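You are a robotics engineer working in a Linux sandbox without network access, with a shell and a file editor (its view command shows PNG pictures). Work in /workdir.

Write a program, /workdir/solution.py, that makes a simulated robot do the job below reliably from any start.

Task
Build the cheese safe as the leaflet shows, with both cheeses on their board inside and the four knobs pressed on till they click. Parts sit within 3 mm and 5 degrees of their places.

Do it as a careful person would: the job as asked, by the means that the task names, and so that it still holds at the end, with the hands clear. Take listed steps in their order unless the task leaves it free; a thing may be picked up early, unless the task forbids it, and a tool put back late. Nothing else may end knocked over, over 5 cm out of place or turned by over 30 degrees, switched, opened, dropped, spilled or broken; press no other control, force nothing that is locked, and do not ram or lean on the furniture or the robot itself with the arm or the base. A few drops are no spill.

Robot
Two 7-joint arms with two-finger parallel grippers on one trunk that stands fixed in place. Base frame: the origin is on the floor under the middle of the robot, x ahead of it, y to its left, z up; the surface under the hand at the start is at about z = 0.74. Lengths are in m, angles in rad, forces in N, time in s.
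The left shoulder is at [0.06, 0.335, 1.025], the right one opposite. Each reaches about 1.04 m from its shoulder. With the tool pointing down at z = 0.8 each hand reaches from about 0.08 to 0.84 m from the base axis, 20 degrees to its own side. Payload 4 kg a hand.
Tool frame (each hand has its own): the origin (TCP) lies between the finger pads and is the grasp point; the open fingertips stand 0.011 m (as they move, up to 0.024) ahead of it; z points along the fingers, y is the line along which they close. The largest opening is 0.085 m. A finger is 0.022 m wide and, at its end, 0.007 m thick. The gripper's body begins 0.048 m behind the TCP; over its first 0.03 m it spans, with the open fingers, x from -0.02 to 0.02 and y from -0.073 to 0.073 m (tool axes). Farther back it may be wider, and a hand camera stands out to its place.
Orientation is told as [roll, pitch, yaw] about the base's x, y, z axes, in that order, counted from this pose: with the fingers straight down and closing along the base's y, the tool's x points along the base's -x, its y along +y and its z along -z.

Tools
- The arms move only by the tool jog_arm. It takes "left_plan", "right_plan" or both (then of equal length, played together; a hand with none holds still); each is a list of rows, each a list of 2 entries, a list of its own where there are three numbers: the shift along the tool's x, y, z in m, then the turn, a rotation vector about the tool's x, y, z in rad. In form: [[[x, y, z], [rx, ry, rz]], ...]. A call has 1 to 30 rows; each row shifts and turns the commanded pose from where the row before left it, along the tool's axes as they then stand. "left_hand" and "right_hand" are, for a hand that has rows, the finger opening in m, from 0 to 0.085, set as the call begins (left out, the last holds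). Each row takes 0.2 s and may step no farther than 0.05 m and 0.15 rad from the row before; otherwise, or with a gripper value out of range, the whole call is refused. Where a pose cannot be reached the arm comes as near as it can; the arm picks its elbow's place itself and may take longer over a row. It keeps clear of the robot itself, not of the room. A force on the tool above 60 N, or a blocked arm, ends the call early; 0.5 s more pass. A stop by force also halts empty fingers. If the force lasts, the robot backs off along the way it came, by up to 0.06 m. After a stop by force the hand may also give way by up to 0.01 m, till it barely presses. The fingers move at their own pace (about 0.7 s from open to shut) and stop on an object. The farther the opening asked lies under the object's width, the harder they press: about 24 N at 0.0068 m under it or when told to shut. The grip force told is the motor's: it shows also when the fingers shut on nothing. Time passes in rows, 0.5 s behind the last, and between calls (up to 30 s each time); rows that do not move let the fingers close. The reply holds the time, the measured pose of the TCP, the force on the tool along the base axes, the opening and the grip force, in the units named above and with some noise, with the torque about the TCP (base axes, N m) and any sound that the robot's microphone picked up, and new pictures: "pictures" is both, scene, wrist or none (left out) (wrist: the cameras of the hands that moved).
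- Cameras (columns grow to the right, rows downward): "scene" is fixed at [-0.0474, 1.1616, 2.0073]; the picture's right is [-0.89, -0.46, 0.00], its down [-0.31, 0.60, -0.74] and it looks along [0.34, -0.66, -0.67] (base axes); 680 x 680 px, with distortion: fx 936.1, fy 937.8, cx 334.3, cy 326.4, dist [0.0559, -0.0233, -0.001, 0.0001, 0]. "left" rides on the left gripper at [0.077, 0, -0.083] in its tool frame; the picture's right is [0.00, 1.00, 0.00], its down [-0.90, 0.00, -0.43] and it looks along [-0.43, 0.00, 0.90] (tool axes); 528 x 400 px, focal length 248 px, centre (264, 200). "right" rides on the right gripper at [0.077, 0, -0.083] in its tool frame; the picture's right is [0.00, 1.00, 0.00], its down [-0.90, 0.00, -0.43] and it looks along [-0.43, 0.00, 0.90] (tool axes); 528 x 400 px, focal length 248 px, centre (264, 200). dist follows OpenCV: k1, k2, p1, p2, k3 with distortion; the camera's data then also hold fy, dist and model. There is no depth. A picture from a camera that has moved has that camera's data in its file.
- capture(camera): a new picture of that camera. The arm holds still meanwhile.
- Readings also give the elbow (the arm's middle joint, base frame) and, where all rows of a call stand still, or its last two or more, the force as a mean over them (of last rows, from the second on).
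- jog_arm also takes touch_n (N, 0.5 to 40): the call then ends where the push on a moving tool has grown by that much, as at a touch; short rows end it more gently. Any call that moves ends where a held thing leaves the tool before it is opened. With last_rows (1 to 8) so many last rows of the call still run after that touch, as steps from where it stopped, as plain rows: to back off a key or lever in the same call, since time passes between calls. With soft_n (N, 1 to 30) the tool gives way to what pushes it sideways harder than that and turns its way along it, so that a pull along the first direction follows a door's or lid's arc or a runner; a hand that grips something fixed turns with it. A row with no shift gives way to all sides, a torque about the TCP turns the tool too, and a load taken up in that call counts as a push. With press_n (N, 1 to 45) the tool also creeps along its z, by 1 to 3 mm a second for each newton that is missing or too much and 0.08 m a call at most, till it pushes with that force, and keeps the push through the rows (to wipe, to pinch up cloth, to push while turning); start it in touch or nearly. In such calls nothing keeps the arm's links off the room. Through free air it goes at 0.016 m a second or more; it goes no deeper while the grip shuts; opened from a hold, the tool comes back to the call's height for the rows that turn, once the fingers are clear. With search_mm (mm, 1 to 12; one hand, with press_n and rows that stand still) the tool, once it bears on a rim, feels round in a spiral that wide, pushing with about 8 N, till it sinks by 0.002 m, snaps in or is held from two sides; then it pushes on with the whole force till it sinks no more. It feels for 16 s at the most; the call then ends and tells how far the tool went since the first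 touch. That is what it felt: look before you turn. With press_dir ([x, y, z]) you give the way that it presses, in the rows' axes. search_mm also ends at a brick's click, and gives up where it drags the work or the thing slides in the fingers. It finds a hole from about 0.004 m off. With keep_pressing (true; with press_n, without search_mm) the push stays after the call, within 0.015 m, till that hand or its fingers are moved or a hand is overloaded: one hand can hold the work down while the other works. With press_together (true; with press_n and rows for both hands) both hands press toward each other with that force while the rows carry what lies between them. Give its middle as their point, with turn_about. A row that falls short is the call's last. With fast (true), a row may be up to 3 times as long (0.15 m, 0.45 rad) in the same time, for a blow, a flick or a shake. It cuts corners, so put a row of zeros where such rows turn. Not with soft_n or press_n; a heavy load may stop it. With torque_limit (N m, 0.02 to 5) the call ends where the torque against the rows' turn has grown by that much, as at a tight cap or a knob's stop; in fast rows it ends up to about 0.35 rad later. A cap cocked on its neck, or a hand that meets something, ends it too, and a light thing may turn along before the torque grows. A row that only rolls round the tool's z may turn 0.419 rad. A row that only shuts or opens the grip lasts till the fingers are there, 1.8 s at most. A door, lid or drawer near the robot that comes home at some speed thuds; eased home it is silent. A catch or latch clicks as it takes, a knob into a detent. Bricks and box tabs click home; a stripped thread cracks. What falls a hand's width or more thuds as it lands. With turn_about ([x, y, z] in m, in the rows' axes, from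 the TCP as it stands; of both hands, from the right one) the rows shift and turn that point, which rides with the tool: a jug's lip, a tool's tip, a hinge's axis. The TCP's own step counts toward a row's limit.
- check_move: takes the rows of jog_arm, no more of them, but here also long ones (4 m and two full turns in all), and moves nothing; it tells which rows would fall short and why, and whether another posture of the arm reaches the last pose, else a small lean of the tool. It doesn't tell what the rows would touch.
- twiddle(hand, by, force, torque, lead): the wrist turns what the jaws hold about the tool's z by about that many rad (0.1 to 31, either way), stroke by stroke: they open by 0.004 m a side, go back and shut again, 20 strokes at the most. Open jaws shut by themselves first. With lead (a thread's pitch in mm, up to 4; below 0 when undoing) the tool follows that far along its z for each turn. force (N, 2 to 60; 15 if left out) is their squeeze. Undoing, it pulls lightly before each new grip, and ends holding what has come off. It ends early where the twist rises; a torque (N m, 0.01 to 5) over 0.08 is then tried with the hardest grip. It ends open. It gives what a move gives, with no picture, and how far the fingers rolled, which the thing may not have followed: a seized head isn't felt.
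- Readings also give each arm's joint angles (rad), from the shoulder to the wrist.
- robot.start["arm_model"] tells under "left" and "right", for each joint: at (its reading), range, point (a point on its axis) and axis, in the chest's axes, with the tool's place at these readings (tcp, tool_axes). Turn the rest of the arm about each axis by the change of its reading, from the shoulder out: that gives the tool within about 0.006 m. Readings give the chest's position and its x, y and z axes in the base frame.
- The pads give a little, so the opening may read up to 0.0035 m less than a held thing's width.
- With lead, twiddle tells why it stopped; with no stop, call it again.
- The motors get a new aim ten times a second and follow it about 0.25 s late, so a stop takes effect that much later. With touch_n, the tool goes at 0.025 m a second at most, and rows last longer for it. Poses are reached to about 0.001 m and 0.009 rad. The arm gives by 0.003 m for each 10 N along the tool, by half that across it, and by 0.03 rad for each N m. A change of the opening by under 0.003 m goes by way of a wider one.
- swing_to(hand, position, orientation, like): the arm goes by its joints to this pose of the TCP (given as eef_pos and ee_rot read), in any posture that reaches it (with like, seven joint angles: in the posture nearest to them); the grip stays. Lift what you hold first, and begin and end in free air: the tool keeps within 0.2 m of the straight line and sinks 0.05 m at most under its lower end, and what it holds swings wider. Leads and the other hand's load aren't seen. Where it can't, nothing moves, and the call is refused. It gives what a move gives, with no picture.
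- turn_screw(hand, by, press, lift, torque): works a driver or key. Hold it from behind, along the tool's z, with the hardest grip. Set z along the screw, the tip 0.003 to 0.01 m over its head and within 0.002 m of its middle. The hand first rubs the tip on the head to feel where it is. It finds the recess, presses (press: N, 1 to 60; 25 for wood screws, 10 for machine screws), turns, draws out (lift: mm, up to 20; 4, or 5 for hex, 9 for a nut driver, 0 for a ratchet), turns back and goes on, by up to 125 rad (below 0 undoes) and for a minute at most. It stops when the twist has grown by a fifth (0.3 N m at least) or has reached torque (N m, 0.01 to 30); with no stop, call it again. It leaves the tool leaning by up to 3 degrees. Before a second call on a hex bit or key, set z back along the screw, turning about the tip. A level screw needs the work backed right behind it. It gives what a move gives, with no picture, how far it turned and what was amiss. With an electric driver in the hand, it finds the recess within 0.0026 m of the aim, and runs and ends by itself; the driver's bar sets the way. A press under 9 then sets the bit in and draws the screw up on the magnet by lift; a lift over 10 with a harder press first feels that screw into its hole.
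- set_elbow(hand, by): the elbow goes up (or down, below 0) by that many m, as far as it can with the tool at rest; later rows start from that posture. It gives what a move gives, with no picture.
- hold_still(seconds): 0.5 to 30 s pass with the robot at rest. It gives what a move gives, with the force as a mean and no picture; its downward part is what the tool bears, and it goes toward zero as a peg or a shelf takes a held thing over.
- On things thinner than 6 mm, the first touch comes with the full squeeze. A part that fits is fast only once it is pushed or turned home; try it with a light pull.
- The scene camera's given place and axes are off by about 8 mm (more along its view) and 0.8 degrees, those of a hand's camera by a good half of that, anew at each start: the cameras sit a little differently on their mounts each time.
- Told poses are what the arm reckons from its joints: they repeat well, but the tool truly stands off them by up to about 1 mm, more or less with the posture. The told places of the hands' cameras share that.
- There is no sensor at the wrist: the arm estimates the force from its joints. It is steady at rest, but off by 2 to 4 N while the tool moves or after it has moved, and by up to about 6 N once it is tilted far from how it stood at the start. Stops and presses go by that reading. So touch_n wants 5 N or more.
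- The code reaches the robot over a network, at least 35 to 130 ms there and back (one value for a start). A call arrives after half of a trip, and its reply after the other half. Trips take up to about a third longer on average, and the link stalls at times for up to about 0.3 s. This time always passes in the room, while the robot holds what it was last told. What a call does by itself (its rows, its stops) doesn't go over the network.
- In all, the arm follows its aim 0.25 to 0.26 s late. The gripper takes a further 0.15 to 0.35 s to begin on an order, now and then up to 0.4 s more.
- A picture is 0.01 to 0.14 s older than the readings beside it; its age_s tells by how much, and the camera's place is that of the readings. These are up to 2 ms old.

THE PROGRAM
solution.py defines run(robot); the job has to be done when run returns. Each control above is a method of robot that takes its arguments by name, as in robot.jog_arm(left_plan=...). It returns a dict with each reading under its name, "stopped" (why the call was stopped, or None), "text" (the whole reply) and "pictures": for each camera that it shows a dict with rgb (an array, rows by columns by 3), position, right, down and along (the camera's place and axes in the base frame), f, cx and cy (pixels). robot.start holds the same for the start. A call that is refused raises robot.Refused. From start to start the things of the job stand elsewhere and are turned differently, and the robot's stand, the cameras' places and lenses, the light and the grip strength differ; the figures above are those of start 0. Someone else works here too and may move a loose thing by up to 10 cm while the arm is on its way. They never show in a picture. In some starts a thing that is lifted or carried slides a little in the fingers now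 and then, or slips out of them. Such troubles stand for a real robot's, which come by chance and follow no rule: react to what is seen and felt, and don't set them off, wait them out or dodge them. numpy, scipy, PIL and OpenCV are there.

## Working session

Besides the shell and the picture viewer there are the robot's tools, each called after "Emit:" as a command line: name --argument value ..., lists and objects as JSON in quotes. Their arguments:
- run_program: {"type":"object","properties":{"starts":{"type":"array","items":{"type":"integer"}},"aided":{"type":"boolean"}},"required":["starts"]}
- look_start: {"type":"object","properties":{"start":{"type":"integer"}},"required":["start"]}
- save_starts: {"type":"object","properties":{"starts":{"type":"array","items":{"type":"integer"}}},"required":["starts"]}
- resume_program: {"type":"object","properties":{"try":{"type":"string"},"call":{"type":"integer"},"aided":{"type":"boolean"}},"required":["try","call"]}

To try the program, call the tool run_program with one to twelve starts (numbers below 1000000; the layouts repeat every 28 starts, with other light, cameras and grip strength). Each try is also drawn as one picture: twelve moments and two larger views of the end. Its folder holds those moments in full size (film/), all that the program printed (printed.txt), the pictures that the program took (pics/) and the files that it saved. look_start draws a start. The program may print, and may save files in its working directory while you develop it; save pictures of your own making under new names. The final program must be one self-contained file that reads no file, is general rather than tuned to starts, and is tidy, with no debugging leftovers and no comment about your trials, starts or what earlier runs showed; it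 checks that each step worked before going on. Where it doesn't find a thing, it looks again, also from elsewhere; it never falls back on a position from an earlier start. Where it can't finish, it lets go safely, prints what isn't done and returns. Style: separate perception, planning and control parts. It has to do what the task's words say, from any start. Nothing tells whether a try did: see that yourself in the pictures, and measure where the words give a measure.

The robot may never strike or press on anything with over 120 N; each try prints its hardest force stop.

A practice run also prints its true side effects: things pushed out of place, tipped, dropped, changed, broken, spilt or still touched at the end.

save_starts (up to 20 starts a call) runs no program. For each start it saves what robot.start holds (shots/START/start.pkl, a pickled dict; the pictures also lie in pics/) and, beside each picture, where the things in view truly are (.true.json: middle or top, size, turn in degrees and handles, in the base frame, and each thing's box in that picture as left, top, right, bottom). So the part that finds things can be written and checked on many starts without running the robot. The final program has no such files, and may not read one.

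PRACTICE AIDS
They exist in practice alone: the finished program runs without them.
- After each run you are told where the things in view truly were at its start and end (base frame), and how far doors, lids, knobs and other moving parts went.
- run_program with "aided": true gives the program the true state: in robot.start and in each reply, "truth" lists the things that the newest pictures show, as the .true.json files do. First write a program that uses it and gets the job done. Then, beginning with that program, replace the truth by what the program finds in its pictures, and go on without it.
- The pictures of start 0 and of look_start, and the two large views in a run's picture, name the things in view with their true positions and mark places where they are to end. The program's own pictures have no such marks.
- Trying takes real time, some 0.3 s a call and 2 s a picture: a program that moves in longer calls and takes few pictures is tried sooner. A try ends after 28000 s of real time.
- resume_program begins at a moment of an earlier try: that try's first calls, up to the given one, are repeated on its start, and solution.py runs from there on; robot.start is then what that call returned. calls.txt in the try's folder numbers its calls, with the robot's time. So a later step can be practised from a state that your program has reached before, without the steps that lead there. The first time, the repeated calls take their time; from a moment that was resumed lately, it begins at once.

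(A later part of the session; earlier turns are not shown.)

```bash
cd /workdir/dev; cat src/00_head* src/10_geometry* src/20_shapes*
```

```text
"""Builds the cheese safe in the leaflet's order: board, cheeses, posts, short and long panels, roof, knobs.

The file has five parts: the geometry of the things, perception (hand cameras only), planning
(grasps and paths), control (arm motions) and the job itself. Lengths are in m, angles in rad,
and a pose is a 4 x 4 matrix. A thing's frame has its origin under its middle and z pointing up.
"""
import itertools
import re
from collections import Counter
from contextlib import contextmanager, suppress
from dataclasses import dataclass, replace
from functools import cached_property, lru_cache
from typing import NamedTuple

import cv2
import numpy as np
from scipy import ndimage
from scipy.optimize import least_squares
from scipy.spatial import cKDTree
from scipy.spatial.distance import cdist
from scipy.spatial.transform import Rotation

MM = 1e-3
DEG = np.pi / 180
X, Y, Z = np.eye(3)


class Mishap(Exception):
    """A step didn't go as planned; stray is the thing, if any, whose place is no longer known."""

    def __init__(self, text, stray=None):
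        super().__init__(text)
        if stray:
            stray.astray = True


# ======================================================================================
# Geometry
# ======================================================================================

def turn(vector):
    """The rotation matrix of a rotation vector."""
    return cv2.Rodrigues(np.asarray(vector, float))[0]


def turn_vector(matrix):
    return Rotation.from_matrix(matrix).as_rotvec()


def pose(position=(0, 0, 0), rotation=np.eye(3)):
    result = np.eye(4)
    result[:3, :3], result[:3, 3] = rotation, position
    return result


def upright(x=0.0, y=0.0, z=0.0, yaw=0.0):
    return pose((x, y, z), turn(yaw * Z))


def hand_pose(position, heading, pitch=0.0):
    """The tool pointing down, its camera on the side of the heading and its fingers leaning that way by pitch."""
    return pose(position, turn(heading * Z) @ turn(-pitch * Y) @ np.diag([1.0, -1, -1]))


def lane(tool):
    """The steepest way up between the open fingers."""
    return unit(Z - tool[2, 1] * tool[:3, 1])


def twist(six):
    """The pose given by a shift and a rotation vector."""
    return pose(six[:3], turn(six[3:]))


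def inverse(frame):
    return np.linalg.inv(frame)


def apply(frame, points):
    return np.asarray(points) @ frame[:3, :3].T + frame[:3, 3]


def shifted(frame, shift):
    return pose(frame[:3, 3] + shift, frame[:3, :3])


def turned(frame, vector, pivot):
    """The frame turned by a rotation vector about a point, both given in the outer frame."""
    rotation = turn(vector)
    return pose(pivot + rotation @ (frame[:3, 3] - pivot), rotation @ frame[:3, :3])


def between(a, b, share):
    """The pose that share of the way from a to b."""
    rotation = a[:3, :3] @ turn(share * turn_vector(a[:3, :3].T @ b[:3, :3]))
    return pose(a[:3, 3] + share * (b[:3, 3] - a[:3, 3]), rotation)


def gap(a, b):
    """Distance and angle between two poses."""
    return np.linalg.norm(a[:3, 3] - b[:3, 3]), np.linalg.norm(turn_vector(a[:3, :3].T @ b[:3, :3]))


def stepped(path, length, angle):
    """The poses along a path after its first, no farther apart than that length and angle."""
    steps = []
    for a, b in zip(path, path[1:]):
        count = int(np.ceil(max(np.divide(gap(a, b), (length, angle))) + 1e-9))
        steps += [between(a, b, (index + 1) / count) for index in range(count)]
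    return steps


def yaw_of(frame):
    return np.arctan2(frame[1, 0] - frame[0, 1], frame[0, 0] + frame[1, 1])


def tilt_of(frame):
    return np.arccos(np.clip(frame[2, 2], -1, 1))


def wrapped(angle):
    return (angle + np.pi) % (2 * np.pi) - np.pi


def unit(vectors):
    return vectors / np.maximum(np.linalg.norm(vectors, axis=-1, keepdims=True), 1e-12)


def box_corners(box):
    return np.array(list(itertools.product(*box.T)))


def box_points(boxes, step):
    """Points spread over the faces of the boxes, which are rows of their lowest and highest corner."""
    clouds = [np.empty((0, 3))]
    for low, high in boxes:
        ticks = [np.linspace(a, b, int(np.ceil((b - a) / step)) + 1) for a, b in zip(low, high)]
        grid = np.stack(np.meshgrid(*ticks), -1).reshape(-1, 3)
        clouds.append(grid[(np.isclose(grid, low) | np.isclose(grid, high)).any(axis=1)])
    return np.vstack(clouds)


def box_distance(boxes, points, most=0.05):
    """Distance of the nearest point to the nearest box, up to that much; below zero when it is inside."""
    near = (points > boxes[:, 0].min(axis=0) - most) & (points < boxes[:, 1].max(axis=0) + most)
    points = points[near.all(axis=1), None]
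    outside = np.maximum(boxes[:, 0] - points, points - boxes[:, 1])
    return (np.linalg.norm(np.maximum(outside, 0), axis=2) + np.minimum(outside.max(axis=2), 0)).min(initial=most)


def crossings(boxes, origins, rays):
    """Where along each ray it enters each box; endless where it misses the box."""
    origins, rays = np.atleast_2d(origins)[:, None], np.where(np.abs(rays) < 1e-9, 1e-9, rays)[:, None]
    low, high = (boxes[:, 0] - origins) / rays, (boxes[:, 1] - origins) / rays
    enter, leave = np.minimum(low, high).max(axis=2), np.maximum(low, high).min(axis=2)
    return np.where((enter < leave) & (leave > 0), enter, np.inf)


def blocked(boxes, points, eye, grow):
    """Which points are hidden from the eye by the boxes, grown by a margin."""
    return (crossings(boxes + np.outer((-1, 1), [grow] * 3), points, eye - points) < 0.9).any(axis=1)


# ======================================================================================
# The things (their measures are in mm)
# ======================================================================================

def span(x, y, z):
    """A box as rows of its lowest and highest corner; a single number stands for a centred width."""
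    return np.array([(-side / 2, side / 2) if np.isscalar(side) else sorted(side) for side in (x, y, z)]).T


def rectangle(length, width, x=0.0, y=0.0):
    return np.array([(-1, -1), (1, -1), (1, 1), (-1, 1)]) * (length / 2, width / 2) + (x, y)


def line(start, end):
    """Samples along an edge, as rows of point and direction."""
    start, end = np.asarray(start, float), np.asarray(end, float)
    length = np.linalg.norm(end - start)
    count = int(np.clip(round(length / 5), 3, 20))
    inset = min(1.5 / length, 0.25)
    share = inset + (1 - 2 * inset) * (np.arange(count) + 0.5) / count
    return np.c_[start + share[:, None] * (end - start), np.tile((end - start) / length, (count, 1))]


def loop(corners):
    return np.vstack([line(a, b) for a, b in zip(corners, np.roll(corners, -1, axis=0))])


def level(polygon, z):
    return loop(np.c_[polygon, np.full(len(polygon), z)])


def prism(polygon, bottom, top):
    uprights = [line((*corner, bottom), (*corner, top)) for corner in polygon]
    return np.vstack([level(polygon, bottom), level(polygon, top), *uprights])


def ring(x, y, z, radius, count=16):
    angle = np.arange(count) * 2 * np.pi / count
    cos, sin = np.cos(angle), np.sin(angle)
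    return np.c_[x + radius * cos, y + radius * sin, np.full(count, z), -sin, cos, np.zeros(count)]


def arc(r, z, width, height, start, end):
    """Profile rows (r, z, outward normal) along an ellipse; the angles are those of the normal, in degrees."""
    angle = np.arange(start, end + 0.1, 0.5) * DEG
    cos, sin = np.cos(angle), np.sin(angle)
    scale = np.maximum(np.hypot(width * cos, height * sin), 1e-9)
    return np.c_[r + width ** 2 * cos / scale, z + height ** 2 * sin / scale, cos, sin]


def wall(r, bottom, top):
    return np.array([(r, z, 1, 0) for z in np.arange(bottom + 1, top - 0.5, 1.0)])


class Shape:
    """How a thing is built: boxes of a material each, sharp edges, and a turned part with its profile.

    The skin is a cloud of points all over it, and each solid has a cloud of its own, told with its material.
    The paint is a few points that show the first material.
    A reversible thing is the same when it is flipped upside down; a slender one doesn't stand by itself.
    """

    def __init__(self, solids=(), edges=(), lathe=None, symmetry=2, reversible=False, skin=None, paint=None):
        self.squares, self.symmetry, self.reversible = len(solids), symmetry, reversible
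        self.profile, self.hoops = np.empty((0, 4)), np.empty((0, 3))
        if lathe:
            r, z = np.vstack(lathe[1:]).T[:2]
            solids = [*solids, (lathe[0], span(2 * r.max(), 2 * r.max(), (z.min(), z.max())))]
            self.profile = np.vstack(lathe[1:]) * (MM, MM, 1, 1)
            self.hoops = np.vstack([ring(0, 0, *at, 12)[:, :3] for at in zip(z[::45], r[::45])]) * MM
        self.materials = [material for material, _ in solids]
        self.boxes = np.array([box for _, box in solids]) * MM
        self.edges = np.vstack([np.empty((0, 6)), *edges]) * (MM, MM, MM, 1, 1, 1)
        self.skin = np.vstack([box_points(self.boxes[:self.squares], 11 * MM), self.hoops]) if skin is None else skin * MM
        self.clouds = [(None, self.skin)] if skin is not None else [
            (material, box_points(box[None], 20 * MM) if index < self.squares else self.hoops)
            for index, (material, box) in enumerate(zip(self.materials, self.boxes))]
        self.centre = (self.boxes[:, 0].min(axis=0) + self.boxes[:, 1].max(axis=0)) / 2
        self.size = self.boxes[:, 1].max(axis=0) - self.boxes[:, 0].min(axis=0)
        self.slender = self.size[2] > 3 * self.size.min()
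        self.radii = np.sqrt(np.sum(self.size ** 2) - self.size ** 2) / 2
        main = box_points(self.boxes[:1], self.size.max() / 5) if self.squares else self.hoops[::3]
        self.paint = 0.9 * main + 0.1 * main.mean(axis=0) if paint is None else paint * MM
        self.flip = turned(np.eye(4), np.pi * X, self.boxes[0].mean(axis=0) if paint is None else self.centre)

    def outline(self, eye):
        """The edge samples that the thing itself doesn't hide from the point eye."""
        edges, rim = self.edges, self.rim(eye)
        return np.vstack([edges[~blocked(self.boxes, edges[:, :3], eye, -0.2 * MM)],
                          rim[~blocked(self.boxes[:self.squares], rim[:, :3], eye, -0.2 * MM)]])

    def rim(self, eye):
        """Samples along the line where the turned part meets its background, about 2 mm apart."""
        r, z, out, up = self.profile.T
        cosine = (r * out + up * (z - eye[2])) / (out * max(np.hypot(*eye[:2]), 0.1 * np.abs(eye[2])) + 1e-12)
        grazed = np.abs(cosine) < 1
        spread = np.arccos(cosine[grazed])
        angle = np.arctan2(eye[1], eye[0]) + np.r_[spread, -spread]
        r, z, out, up = np.tile(self.profile[grazed], (2, 1)).T
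        points, normals = np.c_[r * np.cos(angle), r * np.sin(angle), z], np.c_[out * np.cos(angle), out * np.sin(angle), up]
        kept = np.unique(np.round(points / (2 * MM)), axis=0, return_index=True)[1]
        points, normals, rays = points[kept], normals[kept], eye - points[kept]
        share = (self.profile[:, 1] - points[:, 2:]) / (rays[:, 2:] + 1e-9)
        passing = np.linalg.norm(points[:, None, :2] + share[..., None] * rays[:, None, :2], axis=2)
        return np.c_[points, unit(np.cross(normals, rays))][~(passing < self.profile[:, 0] - 0.3 * MM).any(axis=1)]


def post_shape():
    """A square post with a tenon below, a dowel on top and grooves in its +x and +y faces."""
    half, slot, floor = 10.9, 3.7, 5.0
    section = [(-half, -half), (half, -half), (half, -slot), (floor, -slot), (floor, slot), (half, slot),
               (half, half), (slot, half), (slot, floor), (-slot, floor), (-slot, half), (-half, half)]
    uprights = [line((*corner, 16), (*corner, 106)) for corner in section if half in np.abs(corner)]
    shoulders = [line((*corner, 16), (*corner * inward, 16))
                 for corner in rectangle(2 * half, 2 * half) for inward in ((0.6, 1), (1, 0.6))]
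    return Shape([("green", span(2 * half, 2 * half, (16, 106))), (None, span(13, 13, (0, 16)))],
                 [level(section, 106), prism(rectangle(13, 13), 0, 16), *uprights, *shoulders],
                 (None, wall(4.4, 106, 124), arc(2.4, 124, 2, 3, 0, 90)), symmetry=1)


def panel_shape(length):
    """A wooden frame round a gauze."""
    window = rectangle(length - 2 * RAIL, 88 - 2 * RAIL, 0, 44)
    return Shape([("light", span(length, 6, (76, 88))), (None, span(length, 6, (0, 76)))],
                 [prism(rectangle(length, 6), 0, 88), *[loop(np.insert(window, 1, y, axis=1)) for y in (-3, 3)]],
                 reversible=True, paint=loop(np.insert(rectangle(length - RAIL, 88 - RAIL, 0, 44), 1, 0, axis=1))[::2, :3])


def leaflet_shape():
    """A sheet that leans back along x over a flat stand; it is found by where its white foot meets the table."""
    slope = np.array([np.cos(60 * DEG), 0, np.sin(60 * DEG)])
    sheet = [up * slope + side * Y for up, side in rectangle(297, 420, 148.5)]
    skin = [up * slope + side * Y for up in np.linspace(0, 297, 21) for side in np.linspace(-210, 210, 29)]
    skin += [185 * X + side * Y for side in np.linspace(-210, 210, 29)]
    return Shape([("white", span((0, 12), 420, (-1, 0))), ("table", span((-12, 0), 420, (-1, 0)))], [loop(sheet)],
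                 symmetry=1, skin=np.array(skin))


CORNERS = rectangle(160, 112)
POST_HOLES = (-75, -25, 25, 75)
PANEL_SLOTS = {-60: 100, -20: 100, 20: 148, 60: 148}
BASE_TOP, RACK_FLOOR, TENON, POST_TOP, RAIL, PLATE = 29, 8, 16, 106, 11, 9

BASE = Shape([("dark", span(206, 158, (0, BASE_TOP)))],
             [prism(rectangle(206, 158), 0, BASE_TOP), *[level(rectangle(15, 15, *at), BASE_TOP) for at in CORNERS]])
BOARD = Shape([("light", span(124, 72, (0, 8))), (None, span(14, 44, (8, 36)))], [prism(rectangle(124, 72), 0, 8)])
CHEESE = Shape(lathe=("white", arc(18.4, 14.8, 3.9, 14.8, -90, 90)), symmetry=0, reversible=True)
POST = post_shape()
PANELS = {length: panel_shape(length) for length in (100, 148)}
ROOF = Shape([("green", span(200, 150, (0, PLATE)))],
             [prism(rectangle(200, 150), 0, PLATE), *[ring(*at, PLATE, 5.25) for at in CORNERS]],
             ("dark", arc(13.4, PLATE, 0.01, 0.01, -90, 0), arc(8, 34.5, 7.9, 7, -45, 0), arc(8, 34.5, 7.9, 7.5, 0, 90)))
KNOB = Shape(lathe=("dark", arc(9.3, 0, 0.01, 0.01, -90, 0), wall(9.3, 0, 12),
                    arc(0, 18.7, 11.4, 8, -45, 0), arc(0, 18.7, 11.4, 7.3, 0, 90)), symmetry=0)
POST_RACK = Shape([("grey", span(200, 48, (0, 24)))],
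                  [prism(rectangle(200, 48), 0, 24), *[level(rectangle(15, 15, x), 24) for x in POST_HOLES]])
PANEL_RACK = Shape([("grey", span(174, 150, (0, 24)))], [prism(rectangle(174, 150), 0, 24)], symmetry=1)
LEAFLET = leaflet_shape()
PARTS = {"board": BOARD, "cheese": CHEESE, "post": POST, "short panel": PANELS[100], "long panel": PANELS[148],
         "roof": ROOF, "knob": KNOB}

FINGERTIP, FINGER_LINK = 24 * MM, 57 * MM


def fingertip(opening):
    """How far the fingertips stand ahead of the TCP."""
    return FINGERTIP - FINGER_LINK + np.sqrt(FINGER_LINK ** 2 - (opening / 2 - 6.4 * MM) ** 2)


def finger_boxes(opening):
    """The fingers, their links and the palm, in the tool frame."""
    half, tip = opening / 2 / MM, fingertip(opening) / MM
    finger = [(22, (half, half + 8), (tip - 38, tip)), (15, (half, half + 12), (tip - 38, tip - 8)),
              (16, (half, half + 17), (tip - 46, tip - 36))]
    for share in (0, 0.2, 0.4):
        y, z = half + 8 - share * (half - 5), tip - 46 - share * (tip + 30)
        finger += [(36, (y - 5, y + 6), (z - 7, z + 5)), (18, (y, y + 22 + 55 * share), (z - 7, z + 3))]
    fingers = [span(x, np.multiply(y, side), z) for x, y, z in finger for side in (-1, 1)]
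    return np.array([*fingers, span(44, 80, (-78, -55))]) * MM


@lru_cache(maxsize=64)
def hand_boxes(opening):
    """All the room that a hand takes up, with its camera and wrist."""
    body = [span(40, 146, (-78, -48)), span((-56, 45), 146, (-140, -78)), span((40, 100), 44, (-125, -66)),
            span(110, 110, (-370, -140))]
    return np.vstack([finger_boxes(opening), np.array(body) * MM])


@lru_cache(maxsize=64)
def hand_points(opening):
    return box_points(hand_boxes(opening), 15 * MM)


@dataclass(eq=False)
class Thing:
    """A thing stands on the table or in its holder, unless it has fallen; it is astray while its pose is in doubt.

    Its haunts are the places where it may be then: each a holder with a pose on it, or None with a pose on the table.
    Its mirages are points where it seemed to be from afar, but wasn't to be seen from nearby.
    """
    name: str
    shape: Shape
    pose: np.ndarray
    holder: "Thing" = None
    fallen: bool = False
    astray: bool = False
    haunts: tuple = ()
    mirages: tuple = ()

    @property
    def centre(self):
        return apply(self.pose, self.shape.centre)

    @property
    def skin(self):
        return apply(self.pose, self.shape.skin)

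    @property
    def haunt(self):
        return self.holder, inverse(self.holder.pose) @ self.pose if self.holder else self.pose

    def moved(self, change):
        return Thing(self.name, self.shape, change @ self.pose)

    @contextmanager
    def supposed(self, place):
        """Has the thing at another pose for a while."""
        real, self.pose = self.pose, place
        yield
        self.pose = real


def kit(height):
    """The things of the job as they rest at first, in groups that stand together, each round the z axis."""
    def single(name, shape):
        return [Thing(name, shape, upright(z=height))]

    posts, panels = single("post rack", POST_RACK), single("panel rack", PANEL_RACK)
    foot = height + RACK_FLOOR * MM
    posts += [Thing("post", POST, upright(x * MM, 0, foot), posts[0]) for x in POST_HOLES]
    panels += [Thing("short panel" if length == 100 else "long panel", PANELS[length], upright(0, y * MM, foot), panels[0])
               for y, length in PANEL_SLOTS.items()]
    return [single("base", BASE), single("roof", ROOF), panels, single("board", BOARD), posts, single("leaflet", LEAFLET),
            *[single("cheese", CHEESE) for _ in range(2)], *[single("knob", KNOB) for _ in range(4)]]
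```

```bash
cd /workdir/dev; cat src/60_job*
```

```text
# ======================================================================================
# The job
# ======================================================================================

class Worker:
    """Both arms at the bench: getting about, and finding things."""

    SURVEYS = ((((0.62, 0.06, 1.12), 0, 25), ((0.66, 0.02, 1.04), -90, 10),
                ((0.62, -0.04, 1.02), 90, 10), ((0.56, -0.12, 1.02), -140, 0)),
               (((0.56, 0.22, 1.06), -20, 15), ((0.68, -0.1, 1.04), 10, 20),
                ((0.5, 0.05, 1.04), 140, 0), ((0.46, -0.05, 1.04), -60, 5)))

    def __init__(self, robot):
        self.arms = [Arm(robot, "left"), Arm(robot, "right")]
        self.arm, self.helper = self.arms
        self.bench = Bench()
        self.planner = Planner(self.bench)
        self.load = None
        self.watched = None

    @property
    def free_air(self):
        """The height from which on a hand may swing."""
        return self.bench.height + (0.33 if self.load else 0.25)

    def rise(self, arm, height):
        if height - arm.aim[2, 3] > 5 * MM:
            arm.lift(height - arm.aim[2, 3], rest=0)

    def park(self, arm):
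        place = hand_pose((0.36, arm.outward * 0.56, 1.08), arm.outward * 0.6)
        if gap(arm.tool, place)[0] > 0.02:
            self.rise(arm, self.bench.height + 0.25)
            arm.swing(place)

    def use(self, arm):
        """Makes room for one arm by parking the other."""
        if self.watched:
            self.park(self.helper)
        self.arm, self.helper = self.arms if arm is self.arms[0] else self.arms[::-1]
        self.watched = None
        self.park(self.helper)

    def carry(self):
        """Brings the model of the held thing along with the hand, if it is still there."""
        if self.load:
            thing, hold, grip, _ = self.load
            thing.pose = self.arm.tool @ hold
            if not self.arm.holds(grip.width):
                self.load = None
                thing.pose = shifted(thing.pose, (self.bench.height - thing.skin[:, 2].min()) * Z)
                raise Mishap(f"the {thing.name} fell out of the fingers", thing)

    def move(self, *path, **options):
        """Follows a path on which nothing should be met."""
        arrived = self.arm.follow(*path, **options)
        self.carry()
        if not arrived:
            raise Mishap(f"the {self.arm.side} arm was stopped on its way")

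    def cross(self, end, opening=None, look=False):
        """Goes over all things till the hand is above a pose; gives the rest of the way down."""
        arm = self.arm
        spread = round(opening or arm.opening, 3)
        route = self.planner.route(arm.linkage, arm.angles, arm.aim, end, spread, self.load)
        if route is None or not self.load and abs(arm.angles[2]) > 0.35:
            if gateway := self.planner.gateway(arm.linkage, end, self.free_air, spread, self.load):
                self.rise(arm, self.free_air)
                self.carry()
                arm.swing(gateway[0])
                route = gateway[1]
        if route is None:
            raise Mishap(f"there is no way for the {arm.side} arm")
        self.move(*route[0], opening=opening, pace=0.033 if self.load else 0.048, look=look)
        return route[1]

    def travel(self, end, opening=None):
        """Goes over all things to a pose, feeling its way down, and looks from there."""
        self.move(*self.cross(end, opening), touch_n=12, look=True)

    def overview(self, survey):
        """Pictures of the whole table, from both hands."""
        views = []
        for arm, middle in zip(self.arms, (0.15, -0.3)):
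            self.use(arm)
            self.rise(arm, self.free_air)
            for (x, y, z), heading, pitch in survey:
                arm.swing(hand_pose((x, middle + arm.outward * y, z), arm.outward * heading * DEG, pitch * DEG))
                views.append(arm.look())
        return views

    def survey(self, study):
        """Has a method of the bench study the whole table, from more sides if it misses something."""
        views = []
        for survey in self.SURVEYS:
            views += self.overview(survey)
            missing = study(views)
            if not missing:
                return
        raise Mishap("not found: " + ", ".join(missing))

    def look_round(self, thing):
        """Studies the table round a thing from several sides."""
        views = []
        for arm, lookout in self.planner.lookouts(self.arms, thing):
            with suppress(Mishap):
                self.use(arm)
                self.travel(lookout, 0.085)
                views.append(arm.view)
        if views:
            self.bench.review(views, 0.15)

    def search(self, thing):
        """Looks for a thing that has been moved or dropped: from round about, and else all over the table.

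        What is found from afar is looked at again from nearby.
        """
        spots = []
        while len(spots) < 4 and all(np.linalg.norm((thing.centre - spot)[:2]) > 0.05 for spot in spots):
            spots.append(thing.centre)
            thing.astray, thing.mirages = True, ()
            self.look_round(thing)
            if thing.astray:
                thing.mirages = spots[1:]
                self.survey(self.bench.review)

    def see(self, thing):
        """Updates a thing, and what it stands in, from the last view, in which it has to be about where it was."""
        if thing.holder:
            self.see(thing.holder)
        found = self.bench.track(thing, [self.arm.view])
        if found.bad:
            raise Mishap(f"the {thing.name} isn't where it was", thing)
        thing.astray = False
        return found

    def watch(self, seat):
        """Has the other arm look at a seat from the side."""
        if seat.carrier and not self.watched:
            point = apply(seat.goal, PARTS[seat.name].centre) + 0.75 * seat.hover * Z
            for post in self.planner.watchposts(self.helper, self.arm, point)[:5]:
                with suppress(Mishap):
                    self.helper.swing(post)
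                    self.watched = seat.carrier
                    return

    def views(self):
        """The last view, and one from the arm that watches, made to agree with it on where the carrier stands."""
        if self.watched:
            side = self.helper.look()
            found = self.bench.discord(self.watched, side)
            if found.good:
                side.told = inverse(found.change) @ side.told
                return [self.arm.view, side]
        return [self.arm.view]


class Handler(Worker):
    """Takes things up and puts them into seats."""

    def reach(self, pick):
        """Brings the open fingers round a thing."""
        arm, thing, grip = pick.arm, pick.thing, pick.grip
        way = lane(thing.pose @ grip.onset)

        def grasp(rise=0.0):
            return arm.linkage.eased(shifted(thing.pose @ grip.onset, rise * way))

        def check(leeway, grooves=False):
            planned = grasp()
            self.see(thing)
            if grooves:
                self.bench.face_grooves(thing, [arm.view])
            if np.greater(gap(planned, grasp()), (leeway, 20 * DEG)).any():
                raise Mishap(f"the {thing.name} stands otherwise than was thought")

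        above = np.max((thing.skin - (thing.pose @ grip.pads)[:3, 3]) @ way) + 35 * MM
        self.use(arm)
        self.travel(grasp(above), grip.opening)
        check(12 * MM, thing.shape is POST)
        arm.follow(grasp(above - 20 * MM), rest=0)
        if arm.follow(grasp(), touch_n=10, look=True):
            check(4 * MM)
            if gap(arm.tool, grasp())[0] > 1.5 * MM:
                arm.follow(arm.corrected(grasp()))
        elif not thing.fallen or gap(arm.tool, grasp())[0] > 4 * MM:
            arm.follow(shifted(arm.aim, above * way))
            raise Mishap(f"the hand met something at the {thing.name}", thing)
        else:
            arm.follow(shifted(arm.aim, 1.5 * MM * way))

    def gripped(self, pick):
        """The load of a hand that has just shut: the pads have centred the thing and turned it square to them."""
        error = along_pads(inverse(pick.arm.tool) @ pick.thing.pose @ pick.grip.tool)
        return Load(pick.thing, error @ inverse(pick.grip.tool), pick.grip, pick.thing.pose)

    def take(self, pick):
        """Grips a thing and draws it out of its place."""
        arm, thing, grip = pick.arm, pick.thing, pick.grip
        self.reach(pick)
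        if grip.outward:
            arm.follow(arm.aim @ pose(8.5 * MM * Z), touch_n=5, rest=3)
            arm.follow(opening=grip.width - 3 * MM, rest=5)
        if thing.shape is CHEESE:
            arm.grip_gently(grip.width)
        else:
            arm.shut()
        if not arm.holds(grip.width):
            self.give_up(pick, f"the fingers missed the {thing.name}")
        load, low = self.gripped(pick), arm.tool
        arm.follow(arm.linkage.eased(shifted(arm.aim, Planner.DRAW * lane(arm.aim))), pace=0.008, rest=2)
        if not arm.holds(grip.width):
            raise Mishap(f"the {thing.name} slipped out", thing)
        if gap(arm.tool, low)[0] < Planner.DRAW / 2:
            arm.follow(low, touch_n=8)
            self.give_up(pick, f"the {thing.name} can't be drawn out")
        thing.holder, self.load = None, load

    def give_up(self, pick, reason):
        """Draws the fingers off a thing that they have failed to take; other grips are favoured from then on."""
        pick.grip.cost += 0.3
        pick.arm.open(pick.grip.opening)
        pick.arm.follow(pick.arm.linkage.eased(shifted(pick.arm.aim, 0.05 * lane(pick.arm.aim))))
        raise Mishap(reason, pick.thing)

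    def see_load(self):
        """Measures how the thing sits in the hand."""
        self.carry()
        thing, _, grip, _ = self.load
        pads = self.arm.tool @ pads_in_tool(grip.width)
        if self.bench.track_held(thing, self.views(), pads, rolls=thing.shape is KNOB or grip.outward).bad:
            raise Mishap(f"the {thing.name} isn't to be made out in the hand")
        self.load = self.load._replace(hold=inverse(self.arm.tool) @ thing.pose)

    def hand_over(self, plan):
        """Passes the held thing to the other hand."""
        giver, taker, thing = self.arm, plan.arm, plan.thing
        self.travel(plan.meeting @ inverse(self.load.hold))
        self.see_load()
        self.move(plan.meeting @ inverse(self.load.hold), pace=0.01)
        taker.swing(thing.pose @ plan.grip.tool @ pose(-Planner.REACH_IN * Z))
        for back in (65 * MM, 0):
            arrived = taker.follow(thing.pose @ plan.grip.tool @ pose(-back * Z), opening=plan.grip.opening, touch_n=7, look=True)
            if (found := self.bench.discord(thing, taker.view)).good:
                thing.pose = found.change @ thing.pose
        if arrived:
            taker.shut()
        if not (arrived and taker.holds(plan.grip.width)):
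            taker.open(plan.grip.opening)
            taker.follow(taker.aim @ pose(-Planner.REACH_IN * Z))
            raise Mishap(f"the {thing.name} couldn't be handed over")
        self.load = self.gripped(plan)._replace(origin=self.load.origin)
        giver.open(plan.giver.grip.opening)
        giver.follow(giver.aim @ pose(-Planner.REACH_IN * Z), pace=0.015)
        self.use(taker)

    def above(self, plan, rise, skew):
        """The tool's pose for the held thing that far above its goal, turned by skew about the end that is in view."""
        tool = shifted(plan.seat.spun(plan.spin) @ inverse(self.load.hold), rise * Z)
        return turned(tool, skew * Z, apply(tool, 0.05 * X))

    def see_seat(self, seat):
        if seat.carrier:
            self.see(seat.carrier)
        for guide in seat.guides:
            self.bench.track_guide(guide.part, guide.drawn, self.arm.view)

    def line_up(self, plan, skew):
        """Brings the held thing down to just above the mouth of its seat, measuring both on the way."""
        arm, seat, skin = self.arm, plan.seat, plan.thing.shape.skin
        for rise in (seat.hover, seat.depth + 3 * MM):
            target = self.above(plan, rise, skew)
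            sink = plan.thing.skin[:, 2].min() - apply(target @ self.load.hold, skin)[:, 2].min()
            self.move(arm.linkage.eased(shifted(target, max(sink, 0) * Z)), target, touch_n=8, look=True)
            if seat.name != "roof":
                self.see_seat(seat)
            self.see_load()
        target, foot = self.above(plan, seat.depth + 3 * MM, skew), apply(self.load.hold, skin[skin[:, 2] < 5 * MM])
        for _ in range(3):
            astray = np.linalg.norm((apply(arm.tool, foot) - apply(target, foot))[:, :2], axis=1).max()
            if astray < 0.8 * MM and gap(arm.tool, target)[1] < 0.012:
                break
            arm.follow(between(arm.aim, arm.corrected(target), 0.7))

    def still_up(self, seat):
        """How far the held thing is above its goal."""
        self.carry()
        return self.load.thing.centre[2] - apply(seat.goal, self.load.thing.shape.centre)[2]

    def push(self, seat, force):
        """Lowers the held thing till it bears; tells how far it then is above its goal."""
        self.arm.follow(shifted(self.arm.aim, -(self.still_up(seat) + 6 * MM) * Z), touch_n=force, rest=2)
        return self.still_up(seat)

    def enter_grooves(self):
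        """Lowers a panel a little way, and checks that no corner has caught on a post and swung it in the fingers."""
        hold = self.load.hold
        free = self.arm.follow(shifted(self.arm.aim, -12 * MM * Z), touch_n=7, look=True)
        self.see_load()
        if not free or gap(hold, self.load.hold)[1] > 0.03:
            raise Mishap(f"the {self.load.thing.name} caught on a post")

    def lower(self, plan):
        """Lowers the held thing into its seat, till it is felt to be all the way in."""
        arm, seat, heard = self.arm, plan.seat, len(self.arm.sounds)
        if not seat.depth:
            arm.follow(shifted(arm.aim, -self.still_up(seat) * Z), touch_n=6)
        elif seat.name == "knob":
            for force in (7, 10):
                if "snap" not in arm.sounds[heard:]:
                    self.push(seat, force)
        else:
            grooved = seat.guides and "panel" in seat.name
            if grooved:
                self.enter_grooves()
            if self.push(seat, 7) > max(seat.depth / 2, 3 * MM) and not grooved:
                arm.press(12, search_mm=4)
            if self.still_up(seat) > 3 * MM:
                self.push(seat, 10)
        short = self.still_up(seat) > (6 if seat.name == "knob" else 3.5) * MM and "snap" not in arm.sounds[heard:]
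        if short and not self.looks_seated(plan):
            raise Mishap(f"the {seat.name} doesn't go in")

    def looks_seated(self, plan):
        """Whether the views show the held thing in its seat rather than where the hand has it, as after a slide."""
        self.arm.look()
        views = self.views()
        seated, held = (self.bench.support_at(plan.thing, place, views) for place in (plan.seat.spun(plan.spin), plan.thing.pose))
        return seated > max(held + 0.05, LIKELY)

    def try_seat(self, plan, skew):
        """Carries the held thing over its seat and puts it in; tells whether the grip, as it has become, allows that."""
        seat = plan.seat
        self.cross(self.above(plan, seat.hover, skew), look=True)
        if skew or "panel" in seat.name:
            self.watch(seat)
        self.carry()
        if seat.name != "roof":
            self.see_seat(seat)
        self.see_load()
        slid = np.greater(gap(self.load.actual.pads, plan.grip.pads), (3 * MM, 3 * DEG)).any()
        if slid and not self.planner.allows(plan, self.load.actual):
            return False
        self.line_up(plan, skew)
        self.lower(plan)
        return True

    def insert(self, plan):
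        """Brings the held thing into a seat and lets go of it."""
        thing, seat = plan.thing, plan.seat
        self.use(plan.arm)
        for skew in (0, 0.008, -0.008):
            try:
                if not self.try_seat(plan, skew):
                    break
                thing.pose, thing.holder, seat.part = seat.spun(plan.spin), seat.carrier, thing
                thing.fallen = thing.astray = tilt_of(thing.pose) > 0.2
                return self.let_go(plan)
            except Mishap as mishap:
                if not self.load:
                    raise
                print(f"{mishap}; trying again")
                self.arm.lift(max(seat.hover - self.still_up(seat), 5 * MM), pace=0.01)
                self.carry()
                if seat.carrier and seat.carrier.astray:
                    self.arm.lift(0.06, look=True)
                    self.carry()
                    self.bench.relocate(seat.carrier, [self.arm.view], 0.13)
                    seat.carrier.astray = False
        raise Mishap(f"the {seat.name} can't be put in")

    def let_go(self, pick):
        """Opens the fingers, draws them off the thing and looks at it."""
        self.arm.open(pick.grip.opening)
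        self.load = None
        self.arm.lift(pick.thing.skin[:, 2].max() - self.arm.tool[2, 3] + 58 * MM, look=True)

    def put_away(self):
        """Puts the held thing into its rack or on the table, or at least sets it down without a fall."""
        thing, _, grip, _ = self.load
        with suppress(Mishap):
            if plan := self.planner.stowage(self.arm, self.load):
                self.insert(plan)
        thing.astray = True
        if self.load:
            self.arm.lift(self.bench.height - thing.skin[:, 2].min(), touch_n=6)
            self.carry()
            self.let_go(Pick(0, self.arm, thing, grip))

    def bring(self, plan):
        """Carries a transfer through; the hands are empty afterwards, come what may."""
        thing = plan.thing
        thing.haunts = thing.haunt, replace(thing, pose=plan.seat.spun(plan.spin), holder=plan.seat.carrier).haunt
        try:
            self.take(plan.giver or plan)
            plan.seat.part = None
            if plan.giver:
                self.hand_over(plan)
            self.insert(plan)
        finally:
            if self.load:
                self.put_away()

    def poke(self, pick, shift):
        """Pushes a thing over the table with shut fingers, and finds it again."""
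        self.reach(pick)
        start = self.arm.tool
        self.arm.follow(shifted(self.arm.aim, shift + 10 * MM * unit(shift)), touch_n=7)
        pick.thing.pose = shifted(pick.thing.pose, (self.arm.tool - start)[:3, 3] - 10 * MM * unit(shift))
        self.arm.follow(shifted(self.arm.aim, -3 * MM * unit(shift)), self.arm.linkage.eased(shifted(self.arm.aim, 0.07 * Z)))
        self.search(pick.thing)

    def slide(self, carrier, shift):
        """Slides the base or a rack over the table by a part that sits in it."""
        back, plans = inverse(carrier.pose), []
        for part in self.bench.family(carrier)[1:]:
            if part.shape.symmetry:
                there = Seat(part.name, carrier, back @ shifted(part.pose, shift))
                plans.append(self.planner.transfer(self.arms, [part], there, HANDLING[part.name].grips, 0))
        plan = min(filter(None, plans), key=lambda plan: plan.cost, default=None)
        if plan is None:
            raise Mishap(f"the {carrier.name} can't be shifted")
        self.reach(plan)
        self.arm.shut()
        way, goal = unit(shift), carrier.pose[:3, 3] + shift
        for _ in range(3):
            rest = (goal - carrier.pose[:3, 3]) @ way
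            if rest > 1.5 * MM:
                self.arm.follow(shifted(self.arm.aim, rest * way), pace=0.005, look=True)
                self.bench.move(carrier, pose(rest * way))
                self.bench.track(carrier, [self.arm.view], lead=0)
        self.arm.follow(shifted(self.arm.aim, -3 * MM * way))
        self.let_go(plan)
        self.see(plan.thing)


class Builder(Handler):
    """Takes the leaflet's steps one by one, looking before and after each."""

    TRIES = 9

    def __init__(self, robot):
        super().__init__(robot)
        self.seats = []
        self.homes = {}

    @property
    def open_seats(self):
        return [seat for seat in self.seats if not seat.done]

    def loose_parts(self, name):
        return [thing for thing in self.bench.named(name) if all(seat.part is not thing for seat in self.seats)]

    def bring_nearer(self, base):
        """Slides the base nearer, by the board in it, if the arms can't reach all seats; tells whether it did."""
        shift = self.planner.base_shift(self.arms, base, self.open_seats) if self.seats[0].done else 0 * X
        if shift.any():
            self.slide(base, shift)
        return shift.any()

    def clear_way(self, seat, parts):
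        """Slides a rack aside where it bars the way to a part, or else pushes the part into the open."""
        racks = [rack for rack in self.bench.named("post rack", "panel rack") if len(self.bench.family(rack)) > 1]
        if clearing := self.planner.way_clearing(self.arms, parts, seat, racks):
            self.homes.setdefault(clearing[0], clearing[0].centre)
            self.slide(*clearing)
        elif poke := first(self.planner.poke(self.arms, part) for part in parts if not part.holder):
            self.poke(*poke)
        else:
            raise Mishap(f"no {seat.name} can be brought to its place", max(parts, key=lambda part: part.fallen))

    def tidy(self):
        """Slides the racks back that have been moved aside by more than a little."""
        while self.homes:
            rack, home = self.homes.popitem()
            if np.linalg.norm(home - rack.centre) > 0.045:
                self.slide(rack, (home - rack.centre) * (X + Y))

    def choose(self, seat):
        """Plans the next move for a seat: with the part that is in it already, a fallen one, or any loose one."""
        def rescue(things):
            return first(self.planner.rescue(self.arms, thing, seat) for thing in things)

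        for _ in range(4):
            parts = [seat.part] if seat.part else self.loose_parts(seat.name)
            fallen, standing = [part for part in parts if part.fallen], [part for part in parts if not part.fallen]
            if plan := rescue(fallen) or self.planner.transfer(self.arms, standing, seat, HANDLING[seat.name].grips):
                return plan
            if not self.bring_nearer(seat.carrier):
                if plan := rescue(standing):
                    return plan
                self.clear_way(seat, parts)
        raise Mishap(f"the way to a {seat.name} is still barred")

    def clicked(self, seat, sounds):
        """Whether a knob is fast, by what was heard meanwhile; a pop that isn't its own puts the other knobs in doubt."""
        fast = seat.clicked
        for sound in sounds:
            if sound == "pop" and not fast:
                for other in self.seats:
                    other.done &= other.name != "knob"
            fast = {"snap": True, "pop": False}.get(sound, fast)
        return fast

    def fill(self, seat):
        """Brings a part into a seat, or a step nearer to it, and checks how it sits."""
        if seat is self.seats[1]:
            self.bring_nearer(seat.carrier)
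        plan = self.choose(seat)
        if plan.seat.name == "roof" and plan.seat is seat and not seat.part:
            self.use(plan.arm)
            self.travel(shifted(seat.spun(plan.spin) @ plan.grip.tool, 24 * MM * Z), plan.grip.opening)
            self.see_seat(seat)
        plan.arm.sounds.clear()
        try:
            self.bring(plan)
        finally:
            seat.clicked = seat.name == "knob" and self.clicked(seat, plan.arm.sounds)
        found = self.bench.track(plan.thing, self.views())
        if not (found.good and found.support > (0.5 if seat.name == "cheese" else 0.6) and plan.seat.holds(plan.thing)):
            raise Mishap(f"the {seat.name} needs a closer look", plan.thing)
        if plan.seat is seat:
            if seat.name == "knob" and not seat.clicked:
                raise Mishap("the knob didn't click")
            seat.done = True
            self.tidy()

    def take_stock(self):
        """Notes which seats hold their parts, after things have been found anew."""
        for seat in self.seats:
            if seat.done and seat.holds(seat.part, 5 * MM, 6 * DEG):
                continue
            if seat.part and not seat.holds(seat.part, 15 * MM, 30 * DEG):
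                seat.part, seat.clicked = None, False
            for part in self.loose_parts(seat.name):
                if not seat.part and seat.holds(part, 15 * MM, 30 * DEG):
                    seat.part = part
            if seat.part:
                seat.part.holder, seat.part.fallen = seat.carrier, False
            seat.done = bool(seat.part and seat.holds(seat.part, 3.5 * MM, 6 * DEG) and (seat.clicked or seat.name != "knob"))

    def build(self):
        self.survey(self.bench.discover)
        self.seats, tries = leaflet_seats(self.bench.named("base")[0]), Counter()
        while self.open_seats:
            seat = self.open_seats[0]
            tries[seat] += 1
            if tries[seat] > self.TRIES:
                raise Mishap(f"giving up on a {seat.name}")
            try:
                self.fill(seat)
            except Mishap as mishap:
                print(f"{mishap}; looking again")
                for thing in self.bench.things:
                    if thing.astray:
                        self.search(thing)
                if tries[seat] in (4, 7):
                    self.survey(self.bench.review)
                self.take_stock()


def run(robot):
    builder = Builder(robot)
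    try:
        builder.build()
    except Mishap as mishap:
        print(mishap)
    for arm in (builder.helper, builder.arm):
        with suppress(Mishap):
            builder.park(arm)
    left = [seat.name for seat in builder.open_seats] if builder.seats else list(PARTS)
    print("not in place: " + ", ".join(left) if left else "the cheese safe is built")
```

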